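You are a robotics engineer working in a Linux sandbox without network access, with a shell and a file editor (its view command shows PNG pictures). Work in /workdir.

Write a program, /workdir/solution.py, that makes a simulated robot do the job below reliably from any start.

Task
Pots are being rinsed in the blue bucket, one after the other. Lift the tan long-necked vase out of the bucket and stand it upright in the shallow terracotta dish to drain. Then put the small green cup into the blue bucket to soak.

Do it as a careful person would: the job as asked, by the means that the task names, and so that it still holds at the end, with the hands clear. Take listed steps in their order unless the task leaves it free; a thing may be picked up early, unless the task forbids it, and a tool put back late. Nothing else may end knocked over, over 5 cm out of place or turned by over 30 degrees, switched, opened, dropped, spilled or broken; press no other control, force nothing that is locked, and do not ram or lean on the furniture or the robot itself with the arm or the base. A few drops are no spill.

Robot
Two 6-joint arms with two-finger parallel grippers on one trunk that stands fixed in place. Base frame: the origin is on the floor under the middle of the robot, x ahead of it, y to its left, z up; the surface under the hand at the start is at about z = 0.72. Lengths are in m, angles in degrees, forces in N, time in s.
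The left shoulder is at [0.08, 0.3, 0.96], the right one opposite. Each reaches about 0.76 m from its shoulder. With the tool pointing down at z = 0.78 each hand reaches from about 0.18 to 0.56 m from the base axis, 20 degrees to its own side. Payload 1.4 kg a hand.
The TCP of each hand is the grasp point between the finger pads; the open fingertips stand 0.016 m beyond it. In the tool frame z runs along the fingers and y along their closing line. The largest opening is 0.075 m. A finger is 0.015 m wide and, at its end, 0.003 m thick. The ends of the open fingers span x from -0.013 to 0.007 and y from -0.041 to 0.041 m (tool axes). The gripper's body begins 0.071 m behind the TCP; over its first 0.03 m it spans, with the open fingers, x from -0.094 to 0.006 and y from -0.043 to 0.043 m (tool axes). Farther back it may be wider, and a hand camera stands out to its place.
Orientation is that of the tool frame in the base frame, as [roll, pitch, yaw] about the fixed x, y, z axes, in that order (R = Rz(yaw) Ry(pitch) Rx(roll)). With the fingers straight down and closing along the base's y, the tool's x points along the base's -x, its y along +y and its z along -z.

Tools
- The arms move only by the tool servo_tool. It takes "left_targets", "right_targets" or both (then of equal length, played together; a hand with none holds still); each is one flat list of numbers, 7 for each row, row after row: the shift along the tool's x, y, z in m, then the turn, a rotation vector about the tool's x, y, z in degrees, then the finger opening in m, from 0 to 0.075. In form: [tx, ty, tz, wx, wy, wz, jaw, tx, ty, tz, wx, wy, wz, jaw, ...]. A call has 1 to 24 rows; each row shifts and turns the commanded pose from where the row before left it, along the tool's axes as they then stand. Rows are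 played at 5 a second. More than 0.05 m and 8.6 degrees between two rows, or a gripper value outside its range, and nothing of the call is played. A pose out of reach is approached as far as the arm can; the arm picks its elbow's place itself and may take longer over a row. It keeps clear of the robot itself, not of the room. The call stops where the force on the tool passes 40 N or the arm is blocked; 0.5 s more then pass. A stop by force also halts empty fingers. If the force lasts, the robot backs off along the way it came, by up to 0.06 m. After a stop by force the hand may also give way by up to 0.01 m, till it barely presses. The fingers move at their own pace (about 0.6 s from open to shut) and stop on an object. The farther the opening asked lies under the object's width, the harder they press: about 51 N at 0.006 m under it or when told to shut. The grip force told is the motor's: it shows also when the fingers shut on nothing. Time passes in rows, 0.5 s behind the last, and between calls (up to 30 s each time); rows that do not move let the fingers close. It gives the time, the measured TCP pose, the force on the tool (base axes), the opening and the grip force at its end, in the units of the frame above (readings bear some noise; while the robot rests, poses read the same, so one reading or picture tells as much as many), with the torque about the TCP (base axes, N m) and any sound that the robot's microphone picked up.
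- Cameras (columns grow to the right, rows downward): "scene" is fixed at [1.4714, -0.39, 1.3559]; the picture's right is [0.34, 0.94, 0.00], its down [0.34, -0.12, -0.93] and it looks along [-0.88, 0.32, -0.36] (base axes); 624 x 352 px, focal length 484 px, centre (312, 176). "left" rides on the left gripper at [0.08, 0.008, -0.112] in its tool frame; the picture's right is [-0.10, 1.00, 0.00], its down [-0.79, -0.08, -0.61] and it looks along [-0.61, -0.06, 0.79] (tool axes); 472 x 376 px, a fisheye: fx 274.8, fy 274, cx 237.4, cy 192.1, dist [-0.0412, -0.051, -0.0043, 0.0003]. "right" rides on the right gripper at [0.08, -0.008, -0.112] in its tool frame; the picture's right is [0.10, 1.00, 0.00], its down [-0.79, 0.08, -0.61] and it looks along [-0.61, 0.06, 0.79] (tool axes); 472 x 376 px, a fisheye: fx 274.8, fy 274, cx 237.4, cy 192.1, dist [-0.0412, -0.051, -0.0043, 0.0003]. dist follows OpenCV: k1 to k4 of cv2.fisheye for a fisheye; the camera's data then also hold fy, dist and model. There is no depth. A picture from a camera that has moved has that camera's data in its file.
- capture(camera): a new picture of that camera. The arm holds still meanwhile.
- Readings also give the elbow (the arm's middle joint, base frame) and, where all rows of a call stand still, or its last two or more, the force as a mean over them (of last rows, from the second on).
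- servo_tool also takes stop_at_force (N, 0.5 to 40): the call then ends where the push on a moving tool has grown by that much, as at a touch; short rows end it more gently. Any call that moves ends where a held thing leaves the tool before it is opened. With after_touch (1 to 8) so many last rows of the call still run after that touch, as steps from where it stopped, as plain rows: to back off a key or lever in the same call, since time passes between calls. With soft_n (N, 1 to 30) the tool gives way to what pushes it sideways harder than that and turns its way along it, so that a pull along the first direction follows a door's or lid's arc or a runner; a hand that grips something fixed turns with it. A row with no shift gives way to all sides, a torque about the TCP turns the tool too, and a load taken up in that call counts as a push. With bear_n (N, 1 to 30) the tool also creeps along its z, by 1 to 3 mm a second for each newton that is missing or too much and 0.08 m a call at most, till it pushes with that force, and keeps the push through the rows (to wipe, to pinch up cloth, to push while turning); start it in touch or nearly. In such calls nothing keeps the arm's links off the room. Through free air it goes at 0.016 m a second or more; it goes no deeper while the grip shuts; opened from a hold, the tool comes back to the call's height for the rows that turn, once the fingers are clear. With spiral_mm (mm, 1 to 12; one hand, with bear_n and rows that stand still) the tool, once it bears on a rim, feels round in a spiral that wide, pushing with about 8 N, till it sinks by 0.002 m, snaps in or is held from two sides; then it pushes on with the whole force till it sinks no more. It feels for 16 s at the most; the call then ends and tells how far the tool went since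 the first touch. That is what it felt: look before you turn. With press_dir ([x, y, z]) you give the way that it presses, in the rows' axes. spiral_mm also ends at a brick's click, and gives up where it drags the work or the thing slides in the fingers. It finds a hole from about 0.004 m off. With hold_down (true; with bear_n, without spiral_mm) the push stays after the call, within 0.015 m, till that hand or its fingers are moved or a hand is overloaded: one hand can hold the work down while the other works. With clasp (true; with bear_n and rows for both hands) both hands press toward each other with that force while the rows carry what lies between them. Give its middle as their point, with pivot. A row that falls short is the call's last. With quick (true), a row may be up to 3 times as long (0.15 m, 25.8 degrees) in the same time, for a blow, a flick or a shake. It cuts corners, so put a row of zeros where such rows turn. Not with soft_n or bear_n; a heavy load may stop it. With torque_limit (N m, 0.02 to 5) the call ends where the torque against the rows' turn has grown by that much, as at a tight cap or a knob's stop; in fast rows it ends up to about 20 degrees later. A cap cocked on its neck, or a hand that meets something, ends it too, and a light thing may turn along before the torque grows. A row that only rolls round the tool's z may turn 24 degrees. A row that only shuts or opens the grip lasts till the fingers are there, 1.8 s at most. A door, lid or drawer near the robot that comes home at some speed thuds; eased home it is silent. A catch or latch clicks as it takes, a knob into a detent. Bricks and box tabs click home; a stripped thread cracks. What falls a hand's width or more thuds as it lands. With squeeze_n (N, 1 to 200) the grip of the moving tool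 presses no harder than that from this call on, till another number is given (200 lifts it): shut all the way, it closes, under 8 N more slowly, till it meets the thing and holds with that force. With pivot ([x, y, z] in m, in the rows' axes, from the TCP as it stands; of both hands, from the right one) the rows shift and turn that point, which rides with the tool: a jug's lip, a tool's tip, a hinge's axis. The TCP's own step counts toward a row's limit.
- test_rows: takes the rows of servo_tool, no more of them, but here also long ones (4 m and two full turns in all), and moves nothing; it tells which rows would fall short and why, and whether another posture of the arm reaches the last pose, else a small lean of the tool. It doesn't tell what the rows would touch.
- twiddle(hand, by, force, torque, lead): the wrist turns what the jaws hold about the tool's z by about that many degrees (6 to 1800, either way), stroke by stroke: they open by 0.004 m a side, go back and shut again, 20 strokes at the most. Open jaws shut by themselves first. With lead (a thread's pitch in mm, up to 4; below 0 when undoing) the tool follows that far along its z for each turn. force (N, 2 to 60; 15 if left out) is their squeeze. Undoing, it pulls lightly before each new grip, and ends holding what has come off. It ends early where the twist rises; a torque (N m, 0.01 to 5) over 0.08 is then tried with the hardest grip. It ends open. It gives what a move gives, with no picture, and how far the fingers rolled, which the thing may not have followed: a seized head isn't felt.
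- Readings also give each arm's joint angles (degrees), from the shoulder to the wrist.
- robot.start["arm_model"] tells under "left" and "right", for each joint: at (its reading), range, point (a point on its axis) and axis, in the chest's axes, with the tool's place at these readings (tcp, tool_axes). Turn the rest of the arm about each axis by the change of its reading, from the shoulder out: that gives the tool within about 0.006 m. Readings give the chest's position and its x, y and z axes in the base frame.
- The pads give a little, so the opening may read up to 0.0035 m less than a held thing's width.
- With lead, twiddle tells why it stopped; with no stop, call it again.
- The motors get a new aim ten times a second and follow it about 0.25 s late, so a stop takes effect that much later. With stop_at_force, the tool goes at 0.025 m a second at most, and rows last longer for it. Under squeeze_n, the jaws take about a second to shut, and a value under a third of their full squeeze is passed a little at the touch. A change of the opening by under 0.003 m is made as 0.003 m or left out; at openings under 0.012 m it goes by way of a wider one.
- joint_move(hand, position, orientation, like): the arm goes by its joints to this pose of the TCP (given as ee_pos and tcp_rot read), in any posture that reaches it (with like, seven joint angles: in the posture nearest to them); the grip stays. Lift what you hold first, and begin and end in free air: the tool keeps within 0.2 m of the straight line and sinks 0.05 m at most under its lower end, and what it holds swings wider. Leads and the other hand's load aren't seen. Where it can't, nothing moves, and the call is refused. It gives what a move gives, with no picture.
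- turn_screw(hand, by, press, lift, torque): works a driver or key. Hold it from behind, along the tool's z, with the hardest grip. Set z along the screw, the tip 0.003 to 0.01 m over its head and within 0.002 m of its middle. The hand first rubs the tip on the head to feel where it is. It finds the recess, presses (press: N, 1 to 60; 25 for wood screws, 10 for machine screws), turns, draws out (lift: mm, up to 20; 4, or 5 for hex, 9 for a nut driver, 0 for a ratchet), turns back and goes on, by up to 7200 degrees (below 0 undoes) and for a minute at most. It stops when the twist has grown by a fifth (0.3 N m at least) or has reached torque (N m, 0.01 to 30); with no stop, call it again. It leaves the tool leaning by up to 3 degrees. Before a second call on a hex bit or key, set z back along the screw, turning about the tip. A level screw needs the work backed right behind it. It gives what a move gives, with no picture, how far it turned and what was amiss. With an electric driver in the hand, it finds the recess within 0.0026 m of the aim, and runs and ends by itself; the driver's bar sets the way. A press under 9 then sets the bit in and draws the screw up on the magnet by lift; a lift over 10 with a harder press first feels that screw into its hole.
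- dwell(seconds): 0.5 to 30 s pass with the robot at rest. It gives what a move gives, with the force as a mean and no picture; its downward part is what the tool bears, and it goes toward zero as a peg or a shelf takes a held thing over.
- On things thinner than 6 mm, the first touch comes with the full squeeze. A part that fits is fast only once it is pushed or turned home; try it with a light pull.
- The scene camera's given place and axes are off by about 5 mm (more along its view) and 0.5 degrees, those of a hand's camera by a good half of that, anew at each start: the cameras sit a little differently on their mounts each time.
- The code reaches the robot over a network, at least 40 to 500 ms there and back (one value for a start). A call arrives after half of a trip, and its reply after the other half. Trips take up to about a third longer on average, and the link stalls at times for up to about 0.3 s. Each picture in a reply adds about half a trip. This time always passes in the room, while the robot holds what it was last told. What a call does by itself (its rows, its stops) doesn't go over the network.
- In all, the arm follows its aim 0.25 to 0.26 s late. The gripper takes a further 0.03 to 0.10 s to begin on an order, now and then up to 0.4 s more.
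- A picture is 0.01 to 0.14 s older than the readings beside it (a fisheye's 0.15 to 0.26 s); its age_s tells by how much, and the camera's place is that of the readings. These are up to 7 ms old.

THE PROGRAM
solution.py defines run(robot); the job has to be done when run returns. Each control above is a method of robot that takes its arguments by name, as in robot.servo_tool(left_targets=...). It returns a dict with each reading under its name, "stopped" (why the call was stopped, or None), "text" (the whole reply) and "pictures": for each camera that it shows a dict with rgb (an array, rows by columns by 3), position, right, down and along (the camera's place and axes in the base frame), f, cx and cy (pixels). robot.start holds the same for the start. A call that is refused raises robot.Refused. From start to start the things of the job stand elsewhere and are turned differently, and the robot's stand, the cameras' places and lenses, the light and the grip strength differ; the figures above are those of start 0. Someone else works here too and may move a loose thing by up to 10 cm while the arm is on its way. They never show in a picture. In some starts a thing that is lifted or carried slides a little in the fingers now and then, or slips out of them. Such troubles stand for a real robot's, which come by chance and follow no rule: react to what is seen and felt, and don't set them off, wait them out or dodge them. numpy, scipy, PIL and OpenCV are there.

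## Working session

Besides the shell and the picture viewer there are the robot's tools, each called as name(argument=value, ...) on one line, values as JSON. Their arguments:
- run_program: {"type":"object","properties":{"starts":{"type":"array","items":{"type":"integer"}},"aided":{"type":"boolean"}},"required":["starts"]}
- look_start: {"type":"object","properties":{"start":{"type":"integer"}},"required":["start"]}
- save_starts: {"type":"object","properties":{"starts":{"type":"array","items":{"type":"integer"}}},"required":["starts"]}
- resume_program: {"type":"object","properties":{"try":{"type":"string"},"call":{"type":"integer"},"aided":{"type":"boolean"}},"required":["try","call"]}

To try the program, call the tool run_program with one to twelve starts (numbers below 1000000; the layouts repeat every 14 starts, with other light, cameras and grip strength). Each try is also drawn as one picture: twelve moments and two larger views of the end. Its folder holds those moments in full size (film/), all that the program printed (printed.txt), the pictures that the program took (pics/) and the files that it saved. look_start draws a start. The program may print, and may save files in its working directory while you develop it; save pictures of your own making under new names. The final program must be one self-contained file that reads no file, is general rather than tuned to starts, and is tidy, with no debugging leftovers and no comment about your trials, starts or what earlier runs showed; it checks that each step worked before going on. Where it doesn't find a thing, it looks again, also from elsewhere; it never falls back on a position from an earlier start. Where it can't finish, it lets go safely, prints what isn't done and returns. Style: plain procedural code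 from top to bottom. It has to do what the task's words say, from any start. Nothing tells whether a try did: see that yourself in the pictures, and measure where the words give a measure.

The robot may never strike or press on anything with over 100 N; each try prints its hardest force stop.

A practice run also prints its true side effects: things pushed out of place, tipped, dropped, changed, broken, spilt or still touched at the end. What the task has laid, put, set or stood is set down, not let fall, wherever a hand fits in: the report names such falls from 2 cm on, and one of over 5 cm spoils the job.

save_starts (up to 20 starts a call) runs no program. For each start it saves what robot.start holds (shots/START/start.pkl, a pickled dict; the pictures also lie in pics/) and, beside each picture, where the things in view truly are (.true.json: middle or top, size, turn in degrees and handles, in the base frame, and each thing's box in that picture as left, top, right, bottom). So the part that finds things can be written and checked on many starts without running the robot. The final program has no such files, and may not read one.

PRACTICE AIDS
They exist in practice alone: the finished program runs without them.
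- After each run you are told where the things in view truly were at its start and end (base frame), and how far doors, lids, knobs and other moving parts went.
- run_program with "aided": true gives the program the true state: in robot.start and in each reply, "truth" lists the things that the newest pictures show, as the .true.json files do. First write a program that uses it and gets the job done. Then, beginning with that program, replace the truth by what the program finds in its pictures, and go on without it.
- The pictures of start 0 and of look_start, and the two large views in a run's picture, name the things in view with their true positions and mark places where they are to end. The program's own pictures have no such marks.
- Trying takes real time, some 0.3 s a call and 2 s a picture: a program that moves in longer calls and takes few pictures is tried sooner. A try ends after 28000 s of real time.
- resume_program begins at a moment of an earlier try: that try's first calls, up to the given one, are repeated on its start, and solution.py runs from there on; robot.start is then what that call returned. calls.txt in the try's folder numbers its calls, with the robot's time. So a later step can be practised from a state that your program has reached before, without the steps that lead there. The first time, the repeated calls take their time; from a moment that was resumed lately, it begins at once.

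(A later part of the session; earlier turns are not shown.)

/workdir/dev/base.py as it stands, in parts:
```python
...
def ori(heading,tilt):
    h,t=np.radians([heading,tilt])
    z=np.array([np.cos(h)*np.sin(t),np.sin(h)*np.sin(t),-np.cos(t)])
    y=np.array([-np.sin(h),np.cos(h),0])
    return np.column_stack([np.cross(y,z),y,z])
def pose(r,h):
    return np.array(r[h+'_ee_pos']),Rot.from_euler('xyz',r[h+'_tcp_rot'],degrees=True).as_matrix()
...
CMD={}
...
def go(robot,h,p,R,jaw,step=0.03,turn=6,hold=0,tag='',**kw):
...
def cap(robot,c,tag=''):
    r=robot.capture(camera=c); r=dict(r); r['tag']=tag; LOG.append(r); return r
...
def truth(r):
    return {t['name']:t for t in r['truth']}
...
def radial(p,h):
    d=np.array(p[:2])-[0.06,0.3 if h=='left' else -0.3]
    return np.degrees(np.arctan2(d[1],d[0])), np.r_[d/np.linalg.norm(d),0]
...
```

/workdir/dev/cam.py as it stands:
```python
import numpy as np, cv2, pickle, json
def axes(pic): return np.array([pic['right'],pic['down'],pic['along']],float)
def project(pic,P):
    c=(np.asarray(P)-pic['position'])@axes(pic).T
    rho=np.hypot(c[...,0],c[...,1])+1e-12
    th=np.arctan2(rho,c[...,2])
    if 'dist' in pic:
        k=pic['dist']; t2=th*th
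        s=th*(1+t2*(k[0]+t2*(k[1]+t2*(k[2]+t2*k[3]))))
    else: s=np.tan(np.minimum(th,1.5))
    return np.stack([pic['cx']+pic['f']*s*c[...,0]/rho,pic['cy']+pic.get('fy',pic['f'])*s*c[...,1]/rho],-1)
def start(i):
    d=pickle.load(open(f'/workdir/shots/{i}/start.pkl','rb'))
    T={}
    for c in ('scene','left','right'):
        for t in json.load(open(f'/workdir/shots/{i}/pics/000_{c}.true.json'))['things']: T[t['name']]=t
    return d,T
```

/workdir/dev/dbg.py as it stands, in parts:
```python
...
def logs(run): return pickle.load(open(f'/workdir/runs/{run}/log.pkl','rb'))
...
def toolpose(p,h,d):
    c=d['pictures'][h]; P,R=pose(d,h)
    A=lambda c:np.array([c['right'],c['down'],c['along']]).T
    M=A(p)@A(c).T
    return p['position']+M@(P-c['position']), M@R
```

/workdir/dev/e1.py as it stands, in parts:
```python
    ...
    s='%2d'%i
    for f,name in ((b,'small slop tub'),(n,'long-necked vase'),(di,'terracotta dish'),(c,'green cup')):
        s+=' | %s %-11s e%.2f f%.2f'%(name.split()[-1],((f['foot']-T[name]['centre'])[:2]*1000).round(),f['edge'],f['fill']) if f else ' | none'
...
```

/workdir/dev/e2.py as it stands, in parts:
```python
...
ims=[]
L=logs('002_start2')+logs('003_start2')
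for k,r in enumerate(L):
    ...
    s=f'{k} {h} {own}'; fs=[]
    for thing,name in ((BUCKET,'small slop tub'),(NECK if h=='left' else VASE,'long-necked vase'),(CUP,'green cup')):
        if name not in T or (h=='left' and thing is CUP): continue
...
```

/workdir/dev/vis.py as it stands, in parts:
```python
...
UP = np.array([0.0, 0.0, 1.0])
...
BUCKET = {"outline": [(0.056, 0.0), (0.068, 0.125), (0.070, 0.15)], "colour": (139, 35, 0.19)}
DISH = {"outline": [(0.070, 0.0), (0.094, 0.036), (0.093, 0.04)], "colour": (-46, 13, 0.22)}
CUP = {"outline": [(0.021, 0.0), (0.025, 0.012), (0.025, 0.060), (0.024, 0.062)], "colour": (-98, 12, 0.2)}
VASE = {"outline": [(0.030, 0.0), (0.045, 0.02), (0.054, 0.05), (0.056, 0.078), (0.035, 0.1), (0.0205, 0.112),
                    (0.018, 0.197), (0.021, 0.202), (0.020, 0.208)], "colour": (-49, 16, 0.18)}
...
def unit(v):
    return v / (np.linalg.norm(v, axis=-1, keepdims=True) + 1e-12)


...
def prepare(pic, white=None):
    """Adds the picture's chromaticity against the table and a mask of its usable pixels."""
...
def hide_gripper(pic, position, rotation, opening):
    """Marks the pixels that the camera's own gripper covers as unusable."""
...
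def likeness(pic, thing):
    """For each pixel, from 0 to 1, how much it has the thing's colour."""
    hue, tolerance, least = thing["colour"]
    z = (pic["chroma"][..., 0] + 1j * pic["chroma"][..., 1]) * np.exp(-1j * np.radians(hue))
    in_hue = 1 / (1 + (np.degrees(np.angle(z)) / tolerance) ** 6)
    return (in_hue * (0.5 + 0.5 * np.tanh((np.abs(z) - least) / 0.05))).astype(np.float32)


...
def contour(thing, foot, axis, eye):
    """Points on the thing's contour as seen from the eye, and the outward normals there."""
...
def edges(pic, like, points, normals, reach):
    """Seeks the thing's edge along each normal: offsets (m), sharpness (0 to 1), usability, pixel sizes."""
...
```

View /workdir/dev/z.png

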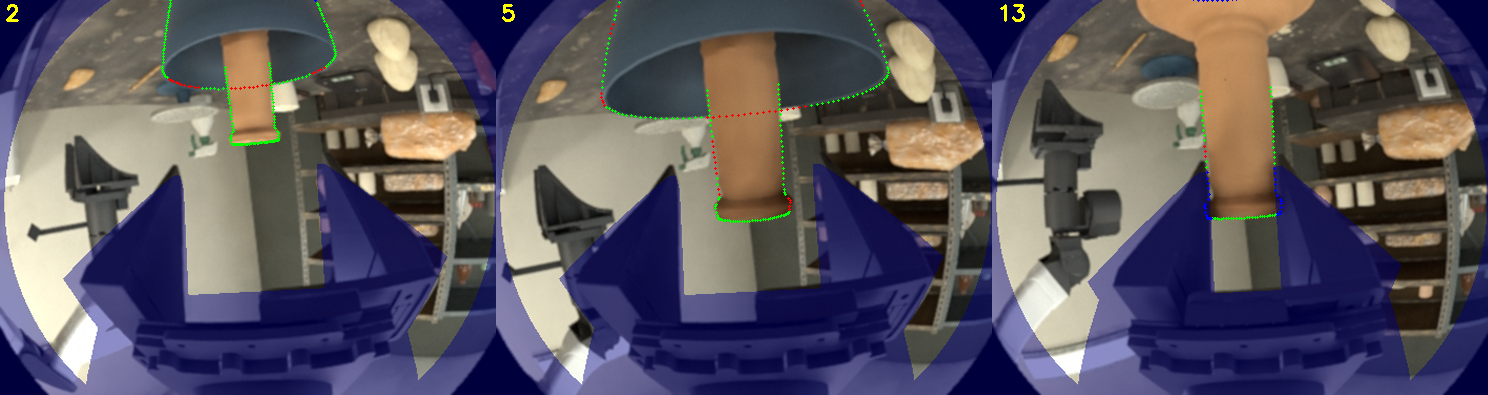

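```bash
cd /workdir/dev; cat > e3.py <<'EOF'
from dbg import *
import vis
d,T=start(2)
W={h:prepare(d['pictures'][h])['white'] for h in ('left','right','scene')}
L=logs('002_start2')+logs('003_start2')
def resid(p,thing,foot,axis=UP,zmin=0):
    like=likeness(p,thing); foot=foot.copy()
    for it in range(10):
        pts,n=contour(thing,foot,axis,p['position'])
        off,sh,cl,px=edges(p,like,pts,n,10 if it<3 else 5)
        z=(pts-foot)@axis
        ok=(sh>0.5)&(z>=zmin)
        side=ok&(np.abs(n@axis)<0.7)
        w=unit(np.cross(axis,foot-p['position']))
        A=np.c_[n@w,(n@w)*(z-z.mean()),np.ones(len(z))]
        x=np.linalg.lstsq(A[side],off[side],rcond=None)[0]
        axis=unit(axis+w*x[1]); foot=foot+w*(x[0]-x[1]*z.mean())
        top=ok&(n@axis>0.85)&(z>z.max()-0.003)
        if top.any(): foot=foot+axis*np.median(off[top])
    return z[ok],off[ok],(n@axis)[ok]
def table(res,bins):
    z,o,nz=[np.concatenate(a) for a in zip(*res)]
    for a,b in zip(bins,bins[1:]):
        m=(z>=a)&(z<b)&(np.abs(nz)<0.8); m2=(z>=a)&(z<b)&(nz<-0.8)
        if m.any() or m2.any(): print('  %.3f-%.3f n%3d side %.1f (sd %.1f)'%(a,b,m.sum(),np.median(o[m])*1000 if m.any() else 0,o[m].std()*1000 if m.any() else 0), 'under %.1f'%(np.median(o[m2])*1000) if m2.any() else '')
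def getp(k):
    r=L[k]; (h,p),=r['pictures'].items(); p=prepare(p,W[h])
    if h!='scene':
        P,R=toolpose(p,h,d); hide_gripper(p,P,R,0.0366 if 12<=k<=18 else 0.0488 if k>=25 else 0.075)
    return p,{t['name']:t for t in r['truth']}
def foot(t): return np.array(t['centre'])-[0,0,t['size'][2]/2]
import sys
V=dict(VASE,outline=[(0.030,0),(0.045,0.02),(0.054,0.05),(0.056,0.078),(0.035,0.1),(0.019,0.112),(0.0178,0.135),(0.016,0.197),(0.0187,0.202),(0.018,0.208)])
print('neck, hand'); table([resid(p,V,foot(T['long-necked vase'])+[0,0,-0.006],zmin=0.14) for p,T in map(getp,(2,4,5,11))],[.14,.15,.16,.17,.18,.19,.195,.198,.2,.202,.204,.206,.21])
print('neck held'); table([resid(p,V,foot(T['long-necked vase'])+[0,0,-0.004],zmin=0.07) for p,T in map(getp,(13,15))],np.arange(0.07,0.2,0.01))
print('vase scene'); table([resid(p,V,foot(T['long-necked vase'])+[0,0,0.005]) for p,T in map(getp,(14,16))],np.arange(0,0.21,0.01))
print('vase right'); table([resid(p,V,foot(T['long-necked vase'])+[0,0,-0.01],zmin=0.06) for p,T in map(getp,(27,29,39))],np.arange(0.06,0.21,0.01))
print('cup'); table([resid(p,CUP,foot(T['green cup'])+[0,0,-0.007]) for p,T in map(getp,(7,9,22))],[0,.002,.005,.008,.012,.02,.03,.04,.05,.058,.063])
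print('bucket'); table([resid(p,BUCKET,foot(T['small slop tub'])+[0,0,-0.005]) for p,T in map(getp,(0,2,17,19,20,29,31))],np.arange(0,0.161,0.01))
res={'b':[],'d':[]}
for i in (0,1,5,7,8,9,10,13,14,15,16,19):
    d_,T=start(i); p=prepare(d_['pictures']['scene'])
    res['b'].append(resid(p,BUCKET,foot(T['small slop tub']))); res['d'].append(resid(p,DISH,foot(T['terracotta dish'])))
print('bucket scene'); table(res['b'],np.arange(0,0.161,0.01))
print('dish scene'); table(res['d'],np.arange(0,0.046,0.005))
EOF
python3 e3.py
```

```text
neck, hand
  0.140-0.150 n 24 side 0.7 (sd 0.1) 
  0.150-0.160 n 24 side 0.5 (sd 0.1) 
  0.160-0.170 n 32 side -0.1 (sd 0.2) 
  0.170-0.180 n 24 side -0.5 (sd 0.2) 
  0.180-0.190 n 32 side -0.3 (sd 0.3) 
  0.190-0.195 n  8 side -0.1 (sd 0.2) 
  0.195-0.198 n 15 side -0.8 (sd 0.2) 
  0.198-0.200 n  8 side -0.6 (sd 0.1) 
  0.200-0.202 n 16 side 0.4 (sd 0.3) 
  0.202-0.204 n  8 side 1.0 (sd 0.2) 
  0.204-0.206 n  8 side 0.8 (sd 0.3) 
  0.206-0.210 n 26 side 0.1 (sd 0.3) 
neck held
  0.070-0.080 n 41 side -2.3 (sd 1.3) 
  0.080-0.090 n 17 side -3.7 (sd 0.5) 
  0.090-0.100 n 24 side -4.4 (sd 0.5) 
  0.100-0.110 n 10 side 1.2 (sd 2.9) 
  0.110-0.120 n 40 side 1.3 (sd 1.0) 
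  0.120-0.130 n 12 side 0.4 (sd 0.4) 
  0.130-0.140 n 16 side 0.9 (sd 0.2) 
  0.140-0.150 n 12 side 0.8 (sd 0.2) 
  0.150-0.160 n 11 side 0.6 (sd 0.3) 
  0.160-0.170 n 11 side 0.1 (sd 0.4) 
  0.170-0.180 n 10 side -0.4 (sd 0.3) 
  0.180-0.190 n  6 side 0.5 (sd 0.7) 
vase scene
  0.000-0.010 n 30 side 4.3 (sd 1.4) under 0.9
  0.010-0.020 n 27 side 3.6 (sd 1.0) 
  0.020-0.030 n 16 side 3.8 (sd 1.0) 
  0.030-0.040 n 12 side 5.0 (sd 0.3) 
  0.040-0.050 n 23 side 3.6 (sd 0.5) 
  0.050-0.060 n 16 side 3.0 (sd 0.5) 
  0.060-0.070 n 12 side 1.6 (sd 0.6) 
  0.070-0.080 n 37 side 0.1 (sd 1.1) 
  0.080-0.090 n 20 side -1.8 (sd 1.4) 
  0.090-0.100 n 29 side -3.6 (sd 1.5) 
  0.100-0.110 n 12 side -2.7 (sd 2.2) 
  0.110-0.120 n 40 side 2.2 (sd 1.4) 
  0.120-0.130 n 12 side 1.2 (sd 0.8) 
  0.130-0.140 n 16 side 1.1 (sd 0.7) 
  0.140-0.150 n 12 side 1.0 (sd 0.8) 
  0.150-0.160 n 12 side 1.0 (sd 0.7) 
  0.160-0.170 n 16 side 0.7 (sd 1.0) 
  0.170-0.180 n 12 side 0.3 (sd 1.0) 
  0.180-0.190 n 16 side -0.8 (sd 1.4) 
  0.190-0.200 n 20 side -1.0 (sd 2.2) 
vase right
  0.070-0.080 n 75 side -0.9 (sd 2.5) 
  0.080-0.090 n 30 side -3.5 (sd 0.8) 
  0.090-0.100 n 57 side -4.0 (sd 0.9) 
  0.100-0.110 n 19 side 2.6 (sd 4.3) 
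  0.110-0.120 n 83 side 1.8 (sd 2.1) 
  0.120-0.130 n 18 side 0.3 (sd 0.4) 
  0.130-0.140 n 24 side 0.7 (sd 0.4) 
  0.140-0.150 n 18 side 0.7 (sd 0.3) 
  0.150-0.160 n 18 side 0.6 (sd 0.2) 
  0.160-0.170 n 24 side 0.1 (sd 0.3) 
  0.170-0.180 n 18 side -0.4 (sd 0.3) 
  0.180-0.190 n 24 side -0.0 (sd 0.3) 
  0.190-0.200 n 34 side 0.1 (sd 0.8) 
cup
  0.000-0.002 n 57 side 0.1 (sd 1.7) 
  0.002-0.005 n  6 side 0.9 (sd 0.9) 
  0.005-0.008 n  6 side 0.8 (sd 0.8) 
  0.008-0.012 n 43 side -0.3 (sd 0.8) 
  0.012-0.020 n 18 side -0.3 (sd 0.5) 
  0.020-0.030 n 18 side -0.1 (sd 0.4) 
  0.030-0.040 n 24 side 0.1 (sd 0.6) 
  0.040-0.050 n 18 side -0.3 (sd 0.6) 
  0.050-0.058 n 18 side -0.7 (sd 0.6) 
  0.058-0.063 n115 side -0.8 (sd 1.1) 
bucket
  0.000-0.010 n 28 side 0.6 (sd 1.6) 
  0.010-0.020 n 12 side -2.1 (sd 2.4) 
  0.020-0.030 n  9 side -2.1 (sd 2.2) 
  0.030-0.040 n  9 side -2.4 (sd 2.4) 
  0.040-0.050 n 12 side -2.7 (sd 2.5) 
  0.050-0.060 n  9 side -2.2 (sd 2.3) 
  0.060-0.070 n 14 side -2.2 (sd 2.1) 
  0.070-0.080 n 13 side -1.3 (sd 2.1) 
  0.080-0.090 n 15 side -0.5 (sd 1.9) 
  0.090-0.100 n 27 side -1.4 (sd 1.4) 
  0.100-0.110 n 23 side -1.4 (sd 1.4) 
  0.110-0.120 n 26 side -1.2 (sd 1.4) 
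  0.120-0.130 n 44 side -0.7 (sd 1.4) 
  0.130-0.140 n 35 side -0.3 (sd 1.6) 
  0.140-0.150 n142 side -0.7 (sd 1.9) 
bucket scene
  0.000-0.010 n278 side 2.8 (sd 1.8) under 3.1
  0.010-0.020 n 96 side 1.6 (sd 1.4) 
  0.020-0.030 n 72 side 1.4 (sd 1.3) 
  0.030-0.040 n 70 side 1.1 (sd 1.2) 
  0.040-0.050 n 92 side 0.8 (sd 1.4) 
  0.050-0.060 n 66 side 0.9 (sd 1.5) 
  0.060-0.070 n 82 side 0.1 (sd 1.3) 
  0.070-0.080 n 65 side -0.7 (sd 2.9) 
  0.080-0.090 n 65 side -2.1 (sd 3.6) 
  0.090-0.100 n 80 side -6.2 (sd 3.4) 
  0.100-0.110 n 67 side -7.0 (sd 3.1) 
  0.110-0.120 n 71 side -4.2 (sd 3.1) 
  0.120-0.130 n101 side -0.8 (sd 2.8) 
  0.130-0.140 n 70 side -1.7 (sd 2.3) 
  0.140-0.150 n368 side -1.1 (sd 1.9) 
dish scene
  0.000-0.005 n100 side 3.5 (sd 9.0) under 6.2
  0.005-0.010 n 36 side 2.9 (sd 8.1) 
  0.010-0.015 n 34 side 1.8 (sd 7.8) 
  0.015-0.020 n 28 side 0.8 (sd 7.7) 
  0.020-0.025 n 25 side 0.4 (sd 8.2) 
  0.025-0.030 n 36 side -0.6 (sd 8.8) 
  0.030-0.035 n 22 side 0.4 (sd 8.8) 
  0.035-0.040 n150 side 0.5 (sd 8.8) 
```

```bash
cd /workdir; cat > dev/t4.py <<'EOF'
import io,contextlib
def q(*a,**k):
    with contextlib.redirect_stdout(io.StringIO()): return go(*a,**k)
def tub(r):
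    t=truth(r)['small slop tub']; return np.array(t['centre']),t['tilt']
def run(robot):
    s=robot.start
    for h in ('left','right'): CMD[h]=pose(s,h)
    r=cap(robot,'scene')
    q(robot,'right',CMD['right'][0]+0.08*Z,CMD['right'][1],0.0)
    for tilt,offs in ((25,(0.0,0.006,0.012)),(30,(0.004,0.01,0.016)),(35,(0.008,0.015,0.022)),(40,(0.012,0.019,0.026)),(45,(0.02,0.027)),(50,(0.024,0.03))):
      for jaw in (0.015,0.054):
        out=f'tilt {tilt} jaw {jaw}:'
        for off in offs:
            b,_=tub(r); hd,u=radial(b,'right'); w=np.cross(Z,u); R=ori(hd,tilt)
            g=np.array([b[0],b[1],0.82])+(off-0.003)*u
            q(robot,'right',g+0.09*Z,R,jaw)
            r=q(robot,'right',g,R,jaw,step=0.015,hold=1)
            p0,_=pose(r,'right'); last=p0
            for k in range(1,22):
                r=q(robot,'right',g-Z*0.004*k,R,jaw)
                b1,t1=tub(r); p,_=pose(r,'right')
                lag=p[2]-(p0[2]-0.004*k)
                if np.linalg.norm(b1-b)>0.0015 or t1>0 or lag>0.006: break
                last=p
            out+=f'  [u {(last-b)@u*1000:.0f} z {p[2]:.3f} lag {lag*1000:.0f} tub du {(b1-b)@u*1000:.0f} dw {(b1-b)@w*1000:.0f} t{t1}]'
            r=q(robot,'right',g+0.09*Z,R,jaw,step=0.015)
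        print(out)
EOF
cat dev/base.py dev/t4.py > solution.py
```

```text
(no output)
```

resume_program(try="003_start2", call=31, aided=true)

```text
start 2: the program ran to its end; ended at 577 s after 480 calls; force stops 0; side effects: none; picture: runs/005_start2/film.png
truly, at the start (base frame, m): long-necked vase middle [0.45, 0.017, 0.829], turned -90.0 degrees; terracotta dish middle [0.404, 0.234, 0.74], turned -30.0 degrees; green cup middle [0.583, -0.138, 0.751], turned -8.0 degrees; small slop tub middle [0.45, 0.019, 0.795], turned -90.0 degrees; wooden rib middle [0.433, -0.4, 0.723], turned -90.0 degrees; wooden modeling stick middle [0.595, -0.391, 0.724], turned -85.0 degrees; water pail middle [0.678, 0.358, 0.907], turned -90.0 degrees; rubber kidney rib middle [0.629, -0.233, 0.723], turned -110.0 degrees; banding wheel head middle [0.73, -0.421, 0.796], turned to -0.0 degrees (shut 0.0, open 360.0); wheel speed knob middle [0.672, 0.565, 0.836], turned to 0.0 degrees (shut 0.0, open 200.0); throwing sponge middle [0.63, -0.04, 0.732]; banding wheel middle [0.73, -0.421, 0.749], turned -90.0 degrees; small porcelain lump middle [0.75, 0.101, 0.75]; wheel direction switch middle [0.653, 0.647, 0.828], turned to 14.0 degrees (shut 14.0, open -14.0)
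truly, at the end (base frame, m): long-necked vase middle [0.399, 0.237, 0.831], turned -64.0 degrees; terracotta dish middle [0.404, 0.234, 0.74], turned -29.0 degrees; green cup middle [0.583, -0.138, 0.751], turned -8.0 degrees; small slop tub middle [0.442, 0.027, 0.795], turned -83.0 degrees; throwing sponge middle [0.63, -0.04, 0.732]; small porcelain lump middle [0.75, 0.101, 0.75]; water pail middle [0.678, 0.358, 0.907], turned -90.0 degrees
truly, parts that move: banding wheel head turns from 0 (shut) to 360 (open) degrees: -0 at the start, -0 to -0 on the way, -0 at the end; wheel speed knob turns from 0 (shut) to 200 (open) degrees: 0 at the start, 0 to 0 on the way, 0 at the end; wheel direction switch turns from 14 (shut) to -14 (open) degrees: 14 at the start, 14 to 14 on the way, 14 at the end
tilt 25 jaw 0.015:  [u 0 z 0.768 lag 9 tub du 0 dw 0 t0]  [u 7 z 0.783 lag 6 tub du 0 dw 0 t0]  [u 13 z 0.789 lag 8 tub du 1 dw 0 t0]
tilt 25 jaw 0.054:  [u 3 z 0.792 lag 7 tub du 1 dw -1 t0]  [u 6 z 0.797 lag 7 tub du 1 dw -1 t0]  [u 14 z 0.803 lag 9 tub du 1 dw 0 t0]
tilt 30 jaw 0.015:  [u 4 z 0.771 lag 6 tub du 0 dw 0 t0]  [u 11 z 0.775 lag 7 tub du 0 dw 0 t0]  [u 19 z 0.781 lag 8 tub du 1 dw 0 t0]
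tilt 30 jaw 0.054:  [u 9 z 0.785 lag 10 tub du 1 dw 0 t0]  [u 14 z 0.792 lag 10 tub du 1 dw -1 t0]  [u 18 z 0.798 lag 8 tub du 1 dw -1 t0]
tilt 35 jaw 0.015:  [u 11 z 0.774 lag 8 tub du 0 dw 0 t0]  [u 17 z 0.780 lag 7 tub du 0 dw 0 t0]  [u 24 z 0.785 lag 8 tub du 0 dw 0 t0]
tilt 35 jaw 0.054:  [u 14 z 0.778 lag 9 tub du 1 dw 0 t0]  [u 18 z 0.788 lag 8 tub du 1 dw 0 t0]  [u 26 z 0.797 lag 10 tub du 1 dw 0 t0]
tilt 40 jaw 0.015:  [u 14 z 0.777 lag 6 tub du 0 dw 0 t0]  [u 21 z 0.783 lag 8 tub du 0 dw 0 t0]  [u 29 z 0.791 lag 8 tub du 0 dw 0 t0]
tilt 40 jaw 0.054:  [u 18 z 0.780 lag 8 tub du 0 dw 0 t0]  [u 22 z 0.784 lag 10 tub du 1 dw -1 t0]  [u 28 z 0.790 lag 7 tub du 1 dw 1 t0]
tilt 45 jaw 0.015:  [u 23 z 0.783 lag 9 tub du 2 dw 1 t0]  [u 29 z 0.791 lag 8 tub du 1 dw 0 t0]
tilt 45 jaw 0.054:  [u 22 z 0.784 lag 9 tub du 1 dw 0 t0]  [u 28 z 0.791 lag 6 tub du 0 dw 0 t0]
tilt 50 jaw 0.015:  [u 28 z 0.786 lag 9 tub du 4 dw 0 t0]  [u 33 z 0.792 lag 8 tub du 4 dw 0 t0]
tilt 50 jaw 0.054:  [u 27 z 0.785 lag 8 tub du 4 dw 0 t0]  [u 32 z 0.793 lag 8 tub du 2 dw 1 t0]
```

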